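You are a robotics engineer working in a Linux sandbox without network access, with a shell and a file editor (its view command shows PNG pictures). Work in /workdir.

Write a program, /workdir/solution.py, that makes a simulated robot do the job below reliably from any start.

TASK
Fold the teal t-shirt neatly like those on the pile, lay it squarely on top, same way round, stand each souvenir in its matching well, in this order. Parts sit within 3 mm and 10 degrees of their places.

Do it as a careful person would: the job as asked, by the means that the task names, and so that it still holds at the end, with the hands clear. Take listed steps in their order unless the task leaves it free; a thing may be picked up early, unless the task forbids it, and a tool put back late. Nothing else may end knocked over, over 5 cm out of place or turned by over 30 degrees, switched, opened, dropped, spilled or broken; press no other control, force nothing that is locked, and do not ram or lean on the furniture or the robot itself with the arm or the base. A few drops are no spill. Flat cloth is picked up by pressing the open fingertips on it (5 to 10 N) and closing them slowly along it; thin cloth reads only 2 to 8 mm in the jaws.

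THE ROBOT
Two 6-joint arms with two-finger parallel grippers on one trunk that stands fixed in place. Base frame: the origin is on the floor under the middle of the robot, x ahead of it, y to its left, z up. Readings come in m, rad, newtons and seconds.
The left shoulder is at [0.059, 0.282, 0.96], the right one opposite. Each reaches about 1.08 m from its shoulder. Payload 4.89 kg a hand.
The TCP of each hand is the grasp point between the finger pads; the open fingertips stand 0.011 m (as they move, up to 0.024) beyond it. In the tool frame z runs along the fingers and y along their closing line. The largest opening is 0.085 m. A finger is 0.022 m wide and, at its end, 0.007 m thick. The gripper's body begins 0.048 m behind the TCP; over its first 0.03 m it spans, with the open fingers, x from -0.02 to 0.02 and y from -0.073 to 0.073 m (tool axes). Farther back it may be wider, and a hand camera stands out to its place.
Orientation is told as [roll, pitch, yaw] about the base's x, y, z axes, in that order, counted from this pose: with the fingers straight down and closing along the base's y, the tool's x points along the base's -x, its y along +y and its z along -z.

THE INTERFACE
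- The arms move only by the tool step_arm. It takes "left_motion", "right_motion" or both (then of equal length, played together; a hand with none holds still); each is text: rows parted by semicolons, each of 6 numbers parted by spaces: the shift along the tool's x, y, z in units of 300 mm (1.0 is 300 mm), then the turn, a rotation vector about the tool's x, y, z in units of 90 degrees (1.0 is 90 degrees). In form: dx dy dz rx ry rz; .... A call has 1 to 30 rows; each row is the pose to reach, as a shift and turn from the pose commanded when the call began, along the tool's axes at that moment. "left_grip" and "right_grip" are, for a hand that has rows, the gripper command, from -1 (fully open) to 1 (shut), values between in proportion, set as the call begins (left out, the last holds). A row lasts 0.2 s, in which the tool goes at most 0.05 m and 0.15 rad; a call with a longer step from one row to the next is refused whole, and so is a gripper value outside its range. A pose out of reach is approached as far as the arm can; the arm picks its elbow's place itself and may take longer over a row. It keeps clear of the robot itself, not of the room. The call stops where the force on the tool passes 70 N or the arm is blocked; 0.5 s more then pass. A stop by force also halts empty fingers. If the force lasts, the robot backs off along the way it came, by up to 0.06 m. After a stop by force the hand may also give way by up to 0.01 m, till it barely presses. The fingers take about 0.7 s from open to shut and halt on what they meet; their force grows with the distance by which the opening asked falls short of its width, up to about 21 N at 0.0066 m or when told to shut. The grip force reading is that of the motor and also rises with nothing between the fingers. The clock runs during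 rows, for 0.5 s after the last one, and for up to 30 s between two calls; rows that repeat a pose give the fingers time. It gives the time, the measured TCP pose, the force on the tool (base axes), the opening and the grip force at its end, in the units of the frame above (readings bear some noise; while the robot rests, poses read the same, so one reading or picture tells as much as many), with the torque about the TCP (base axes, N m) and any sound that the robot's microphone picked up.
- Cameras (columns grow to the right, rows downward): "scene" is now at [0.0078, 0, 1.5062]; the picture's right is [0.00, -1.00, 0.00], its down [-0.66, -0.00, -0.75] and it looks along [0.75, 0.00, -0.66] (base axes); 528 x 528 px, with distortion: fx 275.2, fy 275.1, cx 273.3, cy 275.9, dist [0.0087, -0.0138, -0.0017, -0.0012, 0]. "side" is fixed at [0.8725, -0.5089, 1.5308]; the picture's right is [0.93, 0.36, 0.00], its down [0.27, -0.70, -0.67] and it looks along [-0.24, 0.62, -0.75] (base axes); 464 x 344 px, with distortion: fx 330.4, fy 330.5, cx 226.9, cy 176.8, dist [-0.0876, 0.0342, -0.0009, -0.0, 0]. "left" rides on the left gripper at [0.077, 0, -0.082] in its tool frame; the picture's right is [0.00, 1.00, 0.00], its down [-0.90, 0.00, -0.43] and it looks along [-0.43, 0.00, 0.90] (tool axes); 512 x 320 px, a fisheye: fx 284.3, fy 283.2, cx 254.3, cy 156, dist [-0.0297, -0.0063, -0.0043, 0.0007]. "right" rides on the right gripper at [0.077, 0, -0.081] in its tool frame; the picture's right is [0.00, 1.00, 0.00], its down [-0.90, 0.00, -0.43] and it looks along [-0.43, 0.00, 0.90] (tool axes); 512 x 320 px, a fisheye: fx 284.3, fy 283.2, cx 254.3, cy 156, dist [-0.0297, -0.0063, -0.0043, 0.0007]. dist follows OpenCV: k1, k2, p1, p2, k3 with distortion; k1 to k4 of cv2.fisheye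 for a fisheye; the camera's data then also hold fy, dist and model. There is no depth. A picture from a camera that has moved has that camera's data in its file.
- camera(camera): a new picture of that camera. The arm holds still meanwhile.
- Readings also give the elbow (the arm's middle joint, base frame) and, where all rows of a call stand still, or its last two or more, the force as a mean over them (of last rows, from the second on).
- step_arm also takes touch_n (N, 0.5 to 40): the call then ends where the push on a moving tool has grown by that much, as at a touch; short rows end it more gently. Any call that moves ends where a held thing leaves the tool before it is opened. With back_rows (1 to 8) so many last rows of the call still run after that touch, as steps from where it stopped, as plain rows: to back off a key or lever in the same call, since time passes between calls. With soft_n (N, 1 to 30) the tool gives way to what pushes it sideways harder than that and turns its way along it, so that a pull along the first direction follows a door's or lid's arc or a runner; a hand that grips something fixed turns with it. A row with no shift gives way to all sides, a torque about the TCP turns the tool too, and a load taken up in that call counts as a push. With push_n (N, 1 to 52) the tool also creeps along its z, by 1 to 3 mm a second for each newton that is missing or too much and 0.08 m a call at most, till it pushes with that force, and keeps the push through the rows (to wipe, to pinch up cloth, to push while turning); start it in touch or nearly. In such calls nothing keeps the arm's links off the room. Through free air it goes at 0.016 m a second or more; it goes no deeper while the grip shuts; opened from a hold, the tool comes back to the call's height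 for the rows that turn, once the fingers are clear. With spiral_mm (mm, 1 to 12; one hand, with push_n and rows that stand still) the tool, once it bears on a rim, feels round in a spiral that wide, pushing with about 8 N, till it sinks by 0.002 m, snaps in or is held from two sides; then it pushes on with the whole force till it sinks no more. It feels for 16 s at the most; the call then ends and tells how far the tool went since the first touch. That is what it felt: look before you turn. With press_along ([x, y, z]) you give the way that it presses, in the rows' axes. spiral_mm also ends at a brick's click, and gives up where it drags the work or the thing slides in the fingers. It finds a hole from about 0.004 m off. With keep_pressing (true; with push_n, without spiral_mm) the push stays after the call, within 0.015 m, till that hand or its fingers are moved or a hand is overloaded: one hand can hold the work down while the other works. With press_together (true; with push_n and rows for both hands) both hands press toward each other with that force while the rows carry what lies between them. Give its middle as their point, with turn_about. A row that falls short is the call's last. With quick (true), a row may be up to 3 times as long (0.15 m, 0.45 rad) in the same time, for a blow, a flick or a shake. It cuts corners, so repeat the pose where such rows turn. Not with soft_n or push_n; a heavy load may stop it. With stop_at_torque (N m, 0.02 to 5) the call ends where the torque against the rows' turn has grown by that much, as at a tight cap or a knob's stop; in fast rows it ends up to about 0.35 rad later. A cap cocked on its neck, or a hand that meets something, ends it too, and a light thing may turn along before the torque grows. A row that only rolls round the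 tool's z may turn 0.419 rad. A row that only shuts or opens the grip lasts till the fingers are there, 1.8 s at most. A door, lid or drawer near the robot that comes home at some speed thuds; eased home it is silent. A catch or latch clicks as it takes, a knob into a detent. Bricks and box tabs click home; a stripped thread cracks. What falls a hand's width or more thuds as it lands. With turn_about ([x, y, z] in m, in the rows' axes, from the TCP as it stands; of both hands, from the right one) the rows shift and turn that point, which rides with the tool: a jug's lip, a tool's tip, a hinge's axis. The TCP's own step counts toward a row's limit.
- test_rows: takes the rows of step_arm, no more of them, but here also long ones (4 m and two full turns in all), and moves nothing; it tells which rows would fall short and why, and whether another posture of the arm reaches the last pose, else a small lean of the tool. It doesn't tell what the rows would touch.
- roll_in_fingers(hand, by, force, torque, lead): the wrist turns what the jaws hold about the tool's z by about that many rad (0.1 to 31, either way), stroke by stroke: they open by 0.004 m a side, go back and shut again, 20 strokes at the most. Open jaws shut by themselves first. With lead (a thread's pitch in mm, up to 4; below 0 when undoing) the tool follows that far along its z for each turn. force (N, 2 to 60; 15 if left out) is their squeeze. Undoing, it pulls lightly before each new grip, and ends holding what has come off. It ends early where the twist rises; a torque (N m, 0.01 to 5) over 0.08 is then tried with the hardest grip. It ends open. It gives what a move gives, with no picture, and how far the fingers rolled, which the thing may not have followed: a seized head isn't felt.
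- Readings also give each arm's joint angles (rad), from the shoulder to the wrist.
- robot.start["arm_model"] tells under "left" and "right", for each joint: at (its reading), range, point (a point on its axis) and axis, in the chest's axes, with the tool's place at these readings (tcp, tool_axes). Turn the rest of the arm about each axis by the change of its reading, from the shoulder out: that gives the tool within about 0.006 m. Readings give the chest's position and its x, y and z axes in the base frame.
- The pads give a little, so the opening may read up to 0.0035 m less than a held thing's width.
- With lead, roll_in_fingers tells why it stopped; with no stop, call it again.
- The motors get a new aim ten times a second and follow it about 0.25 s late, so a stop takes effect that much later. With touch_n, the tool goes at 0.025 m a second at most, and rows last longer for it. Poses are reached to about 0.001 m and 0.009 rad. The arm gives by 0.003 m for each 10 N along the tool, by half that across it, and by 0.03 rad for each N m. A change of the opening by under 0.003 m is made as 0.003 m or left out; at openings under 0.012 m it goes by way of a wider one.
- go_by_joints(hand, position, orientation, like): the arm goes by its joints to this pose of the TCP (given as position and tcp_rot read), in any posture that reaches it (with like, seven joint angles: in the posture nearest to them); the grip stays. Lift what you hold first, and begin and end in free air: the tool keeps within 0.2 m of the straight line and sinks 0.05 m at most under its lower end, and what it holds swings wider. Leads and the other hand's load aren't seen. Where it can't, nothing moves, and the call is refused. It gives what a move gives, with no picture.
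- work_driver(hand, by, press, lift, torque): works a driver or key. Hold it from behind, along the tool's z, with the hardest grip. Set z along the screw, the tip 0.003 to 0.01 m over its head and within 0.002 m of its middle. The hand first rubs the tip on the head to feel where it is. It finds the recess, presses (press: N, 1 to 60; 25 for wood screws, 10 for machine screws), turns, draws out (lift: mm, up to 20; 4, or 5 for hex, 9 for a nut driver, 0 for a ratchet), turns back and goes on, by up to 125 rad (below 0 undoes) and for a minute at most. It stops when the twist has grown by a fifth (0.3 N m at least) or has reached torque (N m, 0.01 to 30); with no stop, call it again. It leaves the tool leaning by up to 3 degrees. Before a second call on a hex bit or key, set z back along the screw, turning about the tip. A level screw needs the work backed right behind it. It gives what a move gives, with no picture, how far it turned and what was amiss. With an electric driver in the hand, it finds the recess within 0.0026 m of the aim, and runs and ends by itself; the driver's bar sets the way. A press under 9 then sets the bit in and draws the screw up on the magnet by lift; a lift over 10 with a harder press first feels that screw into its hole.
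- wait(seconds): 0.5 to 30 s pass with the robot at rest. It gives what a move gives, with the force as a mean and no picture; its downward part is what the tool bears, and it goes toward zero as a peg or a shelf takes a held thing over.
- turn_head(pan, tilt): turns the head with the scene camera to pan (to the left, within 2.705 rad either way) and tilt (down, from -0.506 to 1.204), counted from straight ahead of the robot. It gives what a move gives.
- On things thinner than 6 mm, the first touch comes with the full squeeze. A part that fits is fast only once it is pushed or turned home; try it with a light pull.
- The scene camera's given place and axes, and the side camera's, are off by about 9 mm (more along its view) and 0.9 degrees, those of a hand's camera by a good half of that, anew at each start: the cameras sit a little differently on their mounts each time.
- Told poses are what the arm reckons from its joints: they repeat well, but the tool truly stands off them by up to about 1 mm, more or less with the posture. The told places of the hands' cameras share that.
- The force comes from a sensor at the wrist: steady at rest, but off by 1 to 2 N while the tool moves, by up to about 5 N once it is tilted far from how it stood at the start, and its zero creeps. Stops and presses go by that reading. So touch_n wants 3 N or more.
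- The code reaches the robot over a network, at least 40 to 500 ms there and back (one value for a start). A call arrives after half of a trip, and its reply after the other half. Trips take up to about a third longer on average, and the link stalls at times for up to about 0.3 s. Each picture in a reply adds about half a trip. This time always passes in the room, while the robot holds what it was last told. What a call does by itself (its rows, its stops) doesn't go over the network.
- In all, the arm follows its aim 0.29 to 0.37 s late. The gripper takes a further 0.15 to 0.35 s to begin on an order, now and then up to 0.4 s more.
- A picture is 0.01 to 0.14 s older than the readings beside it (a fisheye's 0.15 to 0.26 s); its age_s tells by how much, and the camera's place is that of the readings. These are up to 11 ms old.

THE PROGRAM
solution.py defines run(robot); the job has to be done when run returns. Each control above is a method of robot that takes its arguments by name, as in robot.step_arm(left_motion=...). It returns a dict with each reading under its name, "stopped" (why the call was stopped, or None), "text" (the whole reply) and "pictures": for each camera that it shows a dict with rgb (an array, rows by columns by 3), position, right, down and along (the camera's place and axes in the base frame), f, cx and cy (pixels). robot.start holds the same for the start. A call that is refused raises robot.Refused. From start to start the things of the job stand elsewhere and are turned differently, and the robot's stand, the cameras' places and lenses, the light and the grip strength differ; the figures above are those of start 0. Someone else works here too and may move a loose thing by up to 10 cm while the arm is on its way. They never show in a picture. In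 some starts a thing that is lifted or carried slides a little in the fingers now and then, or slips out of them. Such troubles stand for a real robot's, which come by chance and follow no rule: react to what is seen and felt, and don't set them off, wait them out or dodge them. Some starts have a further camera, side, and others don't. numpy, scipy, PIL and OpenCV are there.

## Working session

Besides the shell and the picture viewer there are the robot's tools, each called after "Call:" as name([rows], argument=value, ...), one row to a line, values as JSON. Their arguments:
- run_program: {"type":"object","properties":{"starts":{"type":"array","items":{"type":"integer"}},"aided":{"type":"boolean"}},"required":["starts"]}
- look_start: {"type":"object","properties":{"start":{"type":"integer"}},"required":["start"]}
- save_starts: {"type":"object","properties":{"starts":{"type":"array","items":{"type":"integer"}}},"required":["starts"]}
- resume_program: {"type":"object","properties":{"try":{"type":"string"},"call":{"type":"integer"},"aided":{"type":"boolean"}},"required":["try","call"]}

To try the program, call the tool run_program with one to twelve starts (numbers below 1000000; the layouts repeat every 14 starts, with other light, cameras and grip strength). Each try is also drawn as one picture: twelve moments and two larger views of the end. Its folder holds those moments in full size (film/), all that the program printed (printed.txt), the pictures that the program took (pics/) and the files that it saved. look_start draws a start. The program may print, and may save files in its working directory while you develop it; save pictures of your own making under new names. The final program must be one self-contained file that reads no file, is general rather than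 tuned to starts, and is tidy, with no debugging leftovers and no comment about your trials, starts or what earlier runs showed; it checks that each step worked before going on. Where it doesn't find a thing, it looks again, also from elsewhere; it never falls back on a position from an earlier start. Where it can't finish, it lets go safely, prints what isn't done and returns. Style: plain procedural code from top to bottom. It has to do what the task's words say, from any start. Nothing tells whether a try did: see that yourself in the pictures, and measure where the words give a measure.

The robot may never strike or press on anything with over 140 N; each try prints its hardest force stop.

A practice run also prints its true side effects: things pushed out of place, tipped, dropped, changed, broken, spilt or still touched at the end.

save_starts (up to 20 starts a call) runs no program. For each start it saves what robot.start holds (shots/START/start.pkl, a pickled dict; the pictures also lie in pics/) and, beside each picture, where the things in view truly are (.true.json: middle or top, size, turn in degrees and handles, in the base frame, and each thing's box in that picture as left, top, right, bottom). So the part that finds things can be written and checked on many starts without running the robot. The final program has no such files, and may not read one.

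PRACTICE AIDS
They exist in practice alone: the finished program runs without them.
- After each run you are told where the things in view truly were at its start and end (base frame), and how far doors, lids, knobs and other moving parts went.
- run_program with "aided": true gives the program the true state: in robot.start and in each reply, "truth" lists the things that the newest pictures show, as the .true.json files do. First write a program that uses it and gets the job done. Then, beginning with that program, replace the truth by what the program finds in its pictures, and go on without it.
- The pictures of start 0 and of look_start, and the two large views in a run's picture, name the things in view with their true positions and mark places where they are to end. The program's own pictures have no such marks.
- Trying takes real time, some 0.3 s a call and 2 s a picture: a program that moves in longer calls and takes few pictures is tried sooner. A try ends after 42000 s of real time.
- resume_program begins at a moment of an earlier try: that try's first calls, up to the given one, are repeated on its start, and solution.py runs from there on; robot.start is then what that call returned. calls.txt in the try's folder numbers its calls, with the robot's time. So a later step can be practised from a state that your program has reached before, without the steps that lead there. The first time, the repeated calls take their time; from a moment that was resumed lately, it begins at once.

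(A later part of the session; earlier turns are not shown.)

View /workdir/v/a.png

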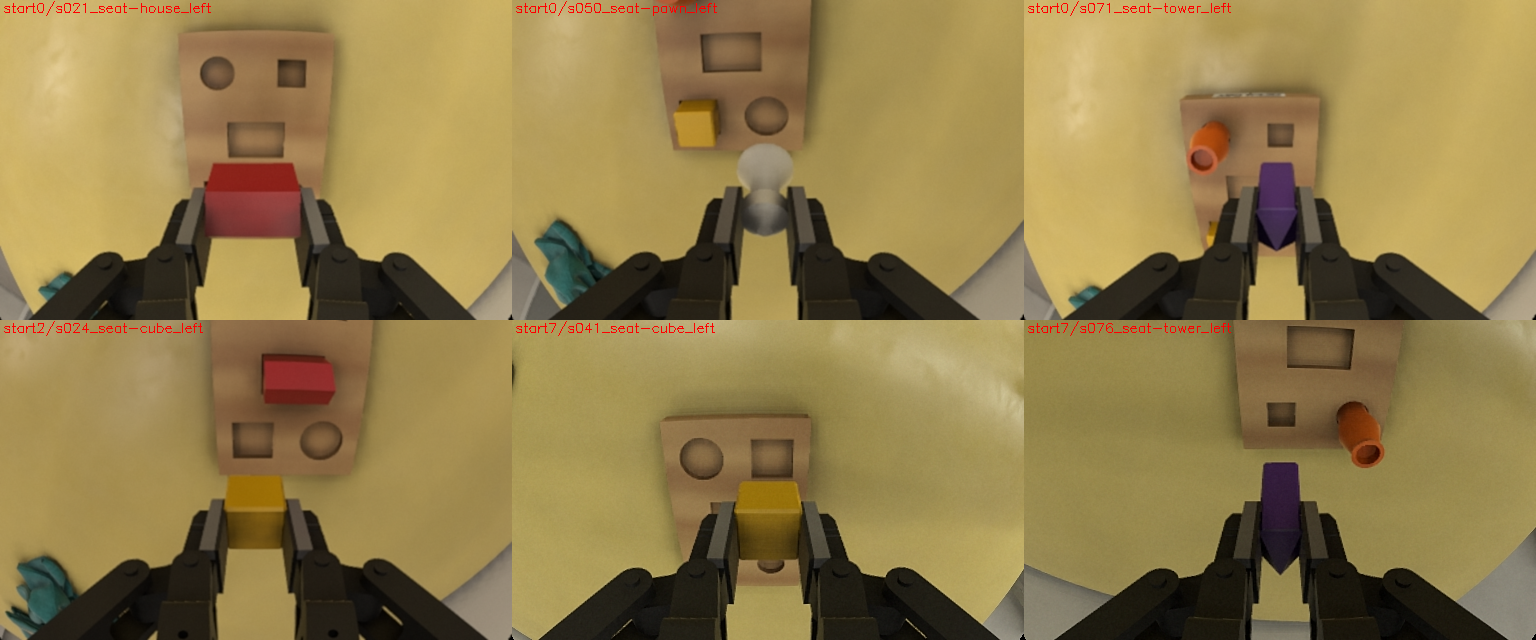

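```bash
cd /workdir; f() { sed -n "/== $2/,/== $3/p" runs/011_start$1/log.txt | grep -v "force on the tool changed" | cut -d' ' -f2- | cut -c1-170 | sed -n "$4"; echo ...; }; f 11 seat-tower zzz 1,40p; f 3 seat-pawn seat-tower 1,30p;  f 7 seat-vase seat-pawn 1,22p; grep -h "seated?" runs/011_start*/log.txt | cut -d' ' -f3- | sort | cut -c1-70 | awk '{printf "%s | ", $0} NR%3==0{print ""}'
```

```text
== seat-tower
plan tower left 0.9007 tilt 25.7831 [0.9014, -0.07, 6.7351] True
  see tower [0.7665, 0.3669, 0.7034] err [-1.5, 1.9] 0.3 tilt 0 misfit 0.44 
took tower 0.016 [0.4, 0.6, 1.6]
stand share 0.875
  see stand [0.8516, -0.0692, 2.0217] err [-0.4, 1.8] -0.2 tilt 0
insert tower above 0.0077 [0.0, -0.1, 2.5]
  true tower [0.0007, -0.0005, 0.781] -64.0 116.0 tilt 0 in tool [0.0008, -0.0002, 0.0234]
   !! False stopped in row 3 (left hand): it sank and bears again, or is held from two sides; the comm ['the left tool went since the first touch: [-0.0019, -0.0006, -0.0
spiral tower above 0.0016 [-0.002, -0.0005, 0.0016] [0.9, 0.5, 2.9]
  true tower [-0.0003, 0.0005, 0.775] -64.0 116.0 tilt 0 in tool [0.0012, 0.0001, 0.0231]
seated? tower 0.0024 [-0.0003, -0.0031, -0.0161]
  see tower [0.9068, -0.0854, 0.5258] err [5.8, -13.4] 4.1 tilt 0 misfit 1.75 LYING
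plan tower right 1.0899 tilt 8.5944 [0.758, 0.045, -1.5708] False
  see tower [0.9038, -0.076, 0.4263] err [2.8, -4.0] -1.6 tilt 0 misfit 0.38 
plan tower right 1.2698 tilt 8.5944 [0.902, -0.0698, 6.7341] True
  see tower [0.9058, -0.0705, 0.3693] err [4.8, 1.5] -4.8 tilt 0 misfit 0.44 
took tower 0.016 [0.2, -0.1, 0.9]
stand share 1.0
  see stand [0.8485, -0.0705, 2.0221] err [-1.5, -0.5] -0.1 tilt 0
insert tower above -0.0051 [-0.3, 0.1, 1.3]
  true tower [-0.0073, 0.0005, 0.781] -63.0 116.0 tilt 0 in tool [0.0022, 0.0012, 0.0074]
seated? tower 0.0016 [-0.0053, 0.0001, -0.0401]
  see tower [0.9003, -0.0673, 0.5159] err [7.3, 2.7] 2.6 tilt 0 misfit 0.83 
plan tower right 1.1922 tilt 8.5944 [0.8988, -0.0711, 2.0221] True
  see tower [0.8973, -0.0777, 0.5562] err [4.3, -7.7] 4.9 tilt 0 misfit 1.13 
took tower 0.016 [0.1, 0.1, 0.7]
stand share 1.0
  see stand [0.8484, -0.0707, 2.0226] err [-1.6, -0.7] -0.1 tilt 0
insert tower above -0.0038 [-0.2, 0.2, 0.5]
  true tower [-0.0083, -0.0035, 0.783] 27.0 116.0 tilt 0 in tool [0.0055, 0.0008, 0.0062]
seated? tower 0.0016 [-0.0083, -0.0032, 0.0248]
  see tower [0.897, -0.0712, 0.5143] err [7.0, 2.8] 4.5 tilt 0 misfit 0.86 
plan tower right 1.1922 tilt 8.5944 [0.8987, -0.0713, 2.0226] True
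  see tower [0.8945, -0.0812, 0.3476] err [4.5, -7.2] -5.1 tilt 0 misfit 1.14 
took tower 0.016 [0.2, 0.2, 0.7]
stand share 1.0
  see stand [0.8484, -0.0704, 2.0231] err [-1.6, -0.4] -0.1 tilt 0
insert tower above -0.0043 [-0.4, 0.4, 0.2]
  true tower [-0.0093, -0.0025, 0.783] 116.0 116.0 tilt 0 in tool [0.0061, 0.0016, 0.0056]
...
== seat-pawn
plan pawn left 0.9586 tilt 17.1887 [0.9777, 0.1533, 7.1743] True
  see pawn [0.6682, 0.3803, -0.0015] err [0.2, 1.3] 30.9 tilt 0 misfit 0.25 
took pawn 0.0195 [-0.2, -1.0, -1.2]
stand share 0.6667
   !! False stopped in row 7 (left hand): the held thing left the tool; the commanded pose is now the  []
  see pawn [0.6338, 0.3382, 4.574] err [20.8, -2.8] -25.9 tilt 97 misfit 1.30 LYING
plan pawn left 0.6461 tilt 17.1887 [0.749, 0.145, 0.7854] False
  see pawn [0.6339, 0.3384, 4.6176] err [20.9, -2.6] -23.4 tilt 97 misfit 0.81 LYING
took pawn 0.0201 [-0.2, 0.2, -0.3]
   !! False stopped in row 16 (left hand): the arm was blocked (forearm on something outside); the com ['the left forearm leant on something, up to 65 N', 'hardest press 
   !! False stopped in row 2 (left hand): the arm was blocked (forearm on something outside); the comm ['the left forearm leant on something, up to 54 N', 'hardest press 
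   !! False stopped in row 3 (left hand): the arm was blocked (forearm on something outside); the comm ['the left forearm leant on something, up to 75 N', 'hardest press 
   !! True  ['hardest press of base, trunk or arm so far: 73 N', 'stops so far: 3']
   !! True  ['hardest press of base, trunk or arm so far: 73 N', 'stops so far: 3']
   !! True  ['hardest press of base, trunk or arm so far: 73 N', 'stops so far: 3']
  see pawn [0.7572, 0.1725, 2.1141] err [-19.8, -10.5] -0.9 tilt 97 misfit 0.83 LYING
plan pawn left 0.8465 tilt 17.1887 [0.749, 0.145, 0.7854] False
   !! True  ['hardest press of base, trunk or arm so far: 73 N', 'stops so far: 3']
  see pawn [0.779, 0.1839, 2.1141] err [2.0, 0.9] -0.9 tilt 97 misfit 1.08 
plan pawn left 1.0769 tilt 17.1887 [0.9777, 0.1533, 8.2215] True
   !! True  ['hardest press of base, trunk or arm so far: 73 N', 'stops so far: 3']
  see pawn [0.7579, 0.1699, 2.1185] err [-19.1, -13.1] -0.6 tilt 97 misfit 0.62 LYING
plan pawn left 0.8469 tilt 17.1887 [0.749, 0.145, 0.7854] False
   !! True  ['hardest press of base, trunk or arm so far: 73 N', 'stops so far: 3']
  see pawn [0.7792, 0.1836, 2.1185] err [2.2, 0.6] -0.6 tilt 97 misfit 0.53 
plan pawn left 1.0767 tilt 17.1887 [0.9777, 0.1533, 8.2215] True
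   !! True  ['hardest press of base, trunk or arm so far: 73 N', 'stops so far: 3']
  see pawn [0.758, 0.1696, 2.123] err [-19.0, -13.4] -0.4 tilt 97 misfit 0.66 LYING
plan pawn left 0.8471 tilt 17.1887 [0.749, 0.145, 0.7854] False
...
== seat-vase
plan vase left 1.127 tilt 8.5944 [0.9394, 0.096, 6.9654] True
  see vase [0.6795, 0.3352, -0.0437] err [1.5, -0.8] -8.5 tilt 0 misfit 0.36 
took vase 0.0252 [-0.8, -0.8, 1.8]
stand share 0.95
  see stand [0.8984, 0.0667, 1.7373] err [1.4, 0.7] 0.5 tilt 0
insert vase above 0.0029 [-0.6, 0.4, 2.7]
  true vase [0.0001, 0.0017, 0.771] -42.0 99.0 tilt 0 in tool [0.0007, 0.0001, 0.0153]
seated? vase 0.0015 [0.0011, -0.0012, 0.1383]
  see vase [0.9431, 0.0916, -0.0974] err [5.1, -5.4] 36.4 tilt 0 misfit 0.98 
plan vase left -0.5689 tilt 8.5944 [0.748, 0.045, 0.6026] False
  see vase [0.943, 0.0921, -0.0974] err [5.0, -4.9] 36.4 tilt 0 misfit 0.97 
took vase 0.0252 [-1.9, 0.4, 8.0]
  see vase [0.7426, 0.0455, 0.093] err [1.6, 0.5] 5.3 tilt 0 misfit 0.29 
plan vase left 1.1558 tilt 8.5944 [0.9391, 0.0964, 6.9733] True
  see vase [0.7429, 0.0451, 0.093] err [1.9, 0.1] 5.3 tilt 0 misfit 0.34 
took vase 0.0256 [-1.0, -0.2, 1.8]
stand share 0.925
  see stand [0.8984, 0.0669, 1.7299] err [1.4, 0.9] 0.1 tilt 0
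insert vase above 0.0026 [0.1, -0.4, 2.2]
  true vase [0.0001, 0.0017, 0.771] 33.0 99.0 tilt 1 in tool [0.0012, -0.0009, 0.0149]
seated? vase 0.0012 [0.0015, 0.0001, 0.132]
...
cube 0.0003 [0.0004, 0.0, 0.0519] | cube 0.0003 [0.0006, 0.0021, 0.0261] | cube 0.0004 [-0.0001, -0.0001, 0.0107] | 
cube 0.0004 [-0.0004, 0.0008, 0.0251] | cube 0.0004 [-0.0011, 0.0008, 0.0264] | cube 0.0004 [-0.0012, 0.0006, -0.0039] | 
cube 0.0004 [0.0007, 0.0017, 0.0064] | cube 0.0005 [0.0003, 0.0001, 0.0047] | house 0.0005 [0.0007, -0.0004, -0.0052] | 
house 0.0006 [-0.0008, -0.0009, 0.0093] | house 0.0007 [-0.0001, 0.001, 0.0553] | house 0.0007 [0.0002, 0.0009, 0.0216] | 
house 0.0007 [0.0004, 0.0007, 0.0135] | house 0.0008 [0.0006, 0.0013, 0.0578] | house 0.0009 [0.0009, 0.0003, 0.0484] | 
pawn 0.0006 [-0.0012, 0.0011, 0.0162] | pawn 0.0007 [-0.0005, 0.0003, -0.0063] | pawn 0.0007 [-0.0008, 0.0002, -0.0054] | 
pawn 0.0009 [-0.0016, 0.002, 0.0078] | pawn 0.0009 [0.0003, 0.0004, -0.0032] | pawn 0.001 [-0.0009, 0.0001, 0.0693] | 
pawn 0.0011 [-0.0021, -0.0012, 0.104] | pawn 0.0011 [0.0, -0.0013, -0.0922] | pawn 0.0021 [-0.0024, -0.0011, 0.0206] | 
pawn 0.0066 [-0.0028, -0.0013, 0.0199] | tower 0.0004 [-0.0013, 0.0013, 0.0593] | tower 0.0005 [-0.0001, -0.0006, 0.0512] | 
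tower 0.0005 [-0.0006, -0.0008, 0.0447] | tower 0.0005 [-0.0011, 0.0016, -0.0005] | tower 0.0005 [-0.0011, 0.0024, -0.0322] | 
tower 0.0005 [0.0002, -0.0002, 0.0623] | tower 0.0006 [0.0, -0.0009, -0.058] | tower 0.0006 [0.0006, 0.0003, 0.0618] | 
tower 0.0007 [-0.0004, -0.0002, 0.0668] | tower 0.0016 [-0.0053, 0.0001, -0.0401] | tower 0.0016 [-0.0074, -0.0025, 0.0658] | 
tower 0.0016 [-0.008, -0.0033, 0.0617] | tower 0.0016 [-0.0083, -0.0032, 0.0248] | tower 0.0024 [-0.0003, -0.0031, -0.0161] | 
tower 0.0045 [0.0174, 0.0046, 0.0455] | vase 0.0006 [-0.0002, -0.0005, -0.0366] | vase 0.0007 [-0.0002, -0.001, -0.0121] | 
vase 0.0007 [0.0004, -0.0006, 0.0019] | vase 0.0008 [-0.0006, -0.0009, 0.2441] | vase 0.0008 [-0.007, 0.0001, -0.0175] | 
vase 0.0008 [0.0, -0.0015, 0.0924] | vase 0.0008 [0.0007, -0.0012, 0.0178] | vase 0.0009 [0.0002, -0.0013, 0.0757] | 
vase 0.001 [-0.0, -0.002, -0.0805] | vase 0.0012 [0.0, -0.0024, 0.1498] | vase 0.0012 [0.0003, -0.0008, -0.1163] | 
vase 0.0012 [0.0015, 0.0001, 0.132] | vase 0.0015 [0.0, -0.0027, -0.0078] | vase 0.0015 [0.0011, -0.0012, 0.1383] | 
```

```bash
cd /workdir; grep -c "left the tool" runs/011_start*/log.txt | tr '\n' ' '; grep -h "!!" runs/011_start*/log.txt | grep -v "force on the tool changed" | cut -c1-250 | head -20; grep -h "stand held\|slide " runs/011_start*/log.txt | cut -d' ' -f2- | cut -c1-60 | paste - - | head -30; f() { sed -n "/== $2/,/== $3/p" runs/011_start$1/log.txt | grep -v "force on the tool changed" | cut -d' ' -f2- | cut -c1-170 | sed -n "$4"; echo ...; }; f 5 seat-cube seat-vase '$!d'; sed -n '/== seat-cube/,/== seat-vase/p' runs/011_start5/log.txt | cut -c1-170| tail -32 | head -24
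```

```text
runs/011_start0/log.txt:0 runs/011_start1/log.txt:0 runs/011_start10/log.txt:0 runs/011_start11/log.txt:0 runs/011_start2/log.txt:0 runs/011_start3/log.txt:1 runs/011_start4/log.txt:0 runs/011_start5/log.txt:1 runs/011_start6/log.txt:1 runs/011_start7/log.txt:0 runs/011_start8/log.txt:0 runs/011_start9/log.txt:0 [250.3|741]    !! False stopped in row 3 (left hand): it sank and bears again, or is held from two sides; the comm ['the left tool went since the first touch: [-0.0017, 0.0012, -0.006]']
[287.6|894]    !! True  ['the left tool went since the first touch: [-0.0045, 0.0008, -0.0046]']
[352.4|1149]    !! False stopped in row 3 (left hand): it sank and bears again, or is held from two sides; the comm ['the left tool went since the first touch: [-0.0017, 0.0014, -0.006]']
[132.1|417]    !! False  ['right hand out of reach, approached as far as the arm can: row 12 (row 12: the arm would meet the other arm; short by 0.031 m and 0.0 rad)']
[133.4|421]    !! False  ['right hand out of reach, approached as far as the arm can: row 1 (row 1: the arm would meet the other arm; short by 0.02 m and 0.017 rad)']
[138.6|433]    !! False  ['right hand out of reach, approached as far as the arm can: row 1 (row 1: the arm would meet the other arm; short by 0.033 m and 0.0 rad)']
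[170.2|555]    !! True  ['the right tool went since the first touch: [0.0002, -0.0004, -0.0005]']
[195.5|631]    !! False stopped in row 3 (left hand): it sank and bears again, or is held from two sides; the comm ['the left tool went since the first touch: [0.0019, 0.0016, -0.006]']
[275.0|886]    !! False stopped in row 3 (left hand): it sank and bears again, or is held from two sides; the comm ['the left tool went since the first touch: [-0.0019, -0.0006, -0.0059]']
[617.0|1981]    !! False stopped in row 3 (left hand): it sank and bears again, or is held from two sides; the comm ['the left tool went since the first touch: [-0.0001, -0.0001, -0.0059]']
[134.6|456]    !! False stopped in row 3 (left hand): it sank and bears again, or is held from two sides; the comm ['the left tool went since the first touch: [0.0006, 0.0026, -0.0059]']
[323.5|1067]    !! False stopped in row 7 (left hand): the held thing left the tool; the commanded pose is now the  []
[339.4|1120]    !! False stopped in row 16 (left hand): the arm was blocked (forearm on something outside); the com ['the left forearm leant on something, up to 65 N', 'hardest press of base, trunk or arm so far: 37 N', 'stops so far: 1']
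[340.4|1125]    !! False stopped in row 2 (left hand): the arm was blocked (forearm on something outside); the comm ['the left forearm leant on something, up to 54 N', 'hardest press of base, trunk or arm so far: 52 N', 'stops so far: 2']
[342.3|1133]    !! False stopped in row 3 (left hand): the arm was blocked (forearm on something outside); the comm ['the left forearm leant on something, up to 75 N', 'hardest press of base, trunk or arm so far: 73 N', 'stops so far: 3']
[343.9|1139]    !! True  ['hardest press of base, trunk or arm so far: 73 N', 'stops so far: 3']
[345.5|1143]    !! True  ['hardest press of base, trunk or arm so far: 73 N', 'stops so far: 3']
[349.3|1155]    !! True  ['hardest press of base, trunk or arm so far: 73 N', 'stops so far: 3']
[353.2|1168]    !! True  ['hardest press of base, trunk or arm so far: 73 N', 'stops so far: 3']
[358.0|1183]    !! True  ['hardest press of base, trunk or arm so far: 73 N', 'stops so far: 3']
slide left (-1, 3.141592653589793, 0) 1.0	stand held 0.0 [-0.1, 0.3, -0.3]
slide left (-1, 3.141592653589793, 0) 1.0	stand held 0.0592 [0.1, 0.1, -0.1]
slide left (-1, 3.141592653589793, 0) 1.0	stand held 0.0592 [0.3, 0.0, -0.3]
slide left (-1, 0, 0) 1.0	stand held 0.0592 [1.5, 0.3, 1.2]
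slide left (-1, 0, 0) 1.0	stand held 0.0592 [0.0, -0.4, -0.3]
slide left (1, 3.141592653589793, 0) 1.0	stand held 0.0592 [-0.9, 0.0, 0.2]
slide left (1, 3.141592653589793, 0) 1.0	stand held 0.0592 [-1.1, 0.4, 4.2]
slide left (1, 3.141592653589793, 0) 1.0	stand held 0.0592 [0.0, 0.3, -0.3]
slide left (1, 3.141592653589793, 0) 1.0	stand held 0.0592 [-0.5, -0.1, 0.8]
slide left (-1, 3.141592653589793, 0) 1.0	stand held 0.0591 [-0.8, 0.7, 0.4]
slide left (-1, 3.141592653589793, 0) 1.0	stand held 0.0591 [-0.5, 1.1, 3.6]
slide left (-1, 3.141592653589793, 0) 1.0	stand held 0.0591 [-1.6, 1.6, 4.8]
slide left (-1, 3.141592653589793, 0) 1.0	stand held 0.0591 [0.4, 0.2, 1.2]
slide left (1, 0, 0) 1.0	stand held 0.0593 [-0.1, 0.5, 0.4]
slide left (1, 0, 0) 1.0	stand held 0.0593 [-0.6, 0.3, 0.4]
slide left (-1, 3.141592653589793, 0) 1.0	stand held 0.0592 [-1.0, 0.5, 0.5]
slide left (-1, 3.141592653589793, 0) 1.0	stand held 0.0592 [0.0, 0.2, 1.2]
slide left (1, 0, 0) 1.0	stand held 0.0592 [-0.3, -0.5, 0.5]
slide left (1, 0, 0) 1.0	stand held 0.0592 [0.4, -0.3, -0.3]
slide left (1, 3.141592653589793, 0) 1.0	stand held 0.0592 [-1.6, -0.3, 1.1]
slide left (1, 3.141592653589793, 0) 1.0	stand held 0.0592 [-2.5, -0.4, 3.7]
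slide left (1, 0, 0) 1.0	stand held 0.0593 [-1.0, 0.5, 0.7]
slide left (-1, 0, 0) 1.0	stand held 0.0593 [0.0, 0.6, -0.2]
slide left (-1, 3.141592653589793, 0) 1.0	stand held 0.0592 [-1.1, -0.4, 2.6]
slide left (-1, 3.141592653589793, 0) 1.0	stand held 0.0592 [-0.2, 0.5, 0.7]
...
[195.9|613] plan cube left 1.1877 tilt 8.5944 [0.9362, 0.1375, 6.8963] True
[197.7|618]   see cube [0.6134, 0.335, 0.511] err [0.4, 0.0] 1.3 tilt 0 misfit 0.47 
[201.3|627] took cube 0.0252 [-0.2, 0.5, 0.6]
[204.9|640] stand share 0.6719
[213.9|672]    !! False stopped in row 4 (left hand): the force on the tool changed by as much as was asked; the c []
[217.2|681]   see cube [0.6135, 0.3345, 0.5291] err [0.5, -0.5] 0.3 tilt 0 misfit 0.46 
[217.2|681] plan cube left 1.1895 tilt 8.5944 [0.9362, 0.1375, 6.8963] True
[218.9|686]   see cube [0.6135, 0.3347, 0.5305] err [0.5, -0.3] 0.4 tilt 0 misfit 0.57 
[222.6|696] took cube 0.0248 [-0.2, 0.4, 0.8]
[226.2|711] stand share 0.625
[235.2|739]    !! False stopped in row 4 (left hand): the force on the tool changed by as much as was asked; the c []
[238.4|748]   see cube [0.6134, 0.3344, 0.5343] err [0.4, 0.4] 0.6 tilt 0 misfit 0.52 
[238.4|748] plan cube left 1.1898 tilt 8.5944 [0.9362, 0.1375, 6.8963] True
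[240.2|752]   see cube [0.6135, 0.334, 0.5375] err [0.5, 0.0] 0.8 tilt 0 misfit 0.52 
[243.7|760] took cube 0.0248 [0.2, 0.4, 0.7]
[247.2|773] stand share 0.625
[256.3|802]    !! False stopped in row 4 (left hand): the force on the tool changed by as much as was asked; the c []
[259.7|810]   see cube [0.6138, 0.3343, 0.5432] err [0.8, 0.3] 0.1 tilt 0 misfit 0.50 
[259.7|810] plan cube left 1.1903 tilt 8.5944 [0.9362, 0.1375, 6.8963] True
[261.6|815]   see cube [0.6137, 0.3343, 0.5456] err [0.7, 0.3] 0.3 tilt 0 misfit 0.51 
[264.9|824] took cube 0.0248 [0.0, 0.6, 0.4]
[268.6|838] stand share 0.6094
[277.6|870]    !! False stopped in row 4 (left hand): the force on the tool changed by as much as was asked; the c []
[280.8|881]   see cube [0.6132, 0.3343, 0.5554] err [0.2, 0.3] 0.8 tilt 0 misfit 0.48 
```

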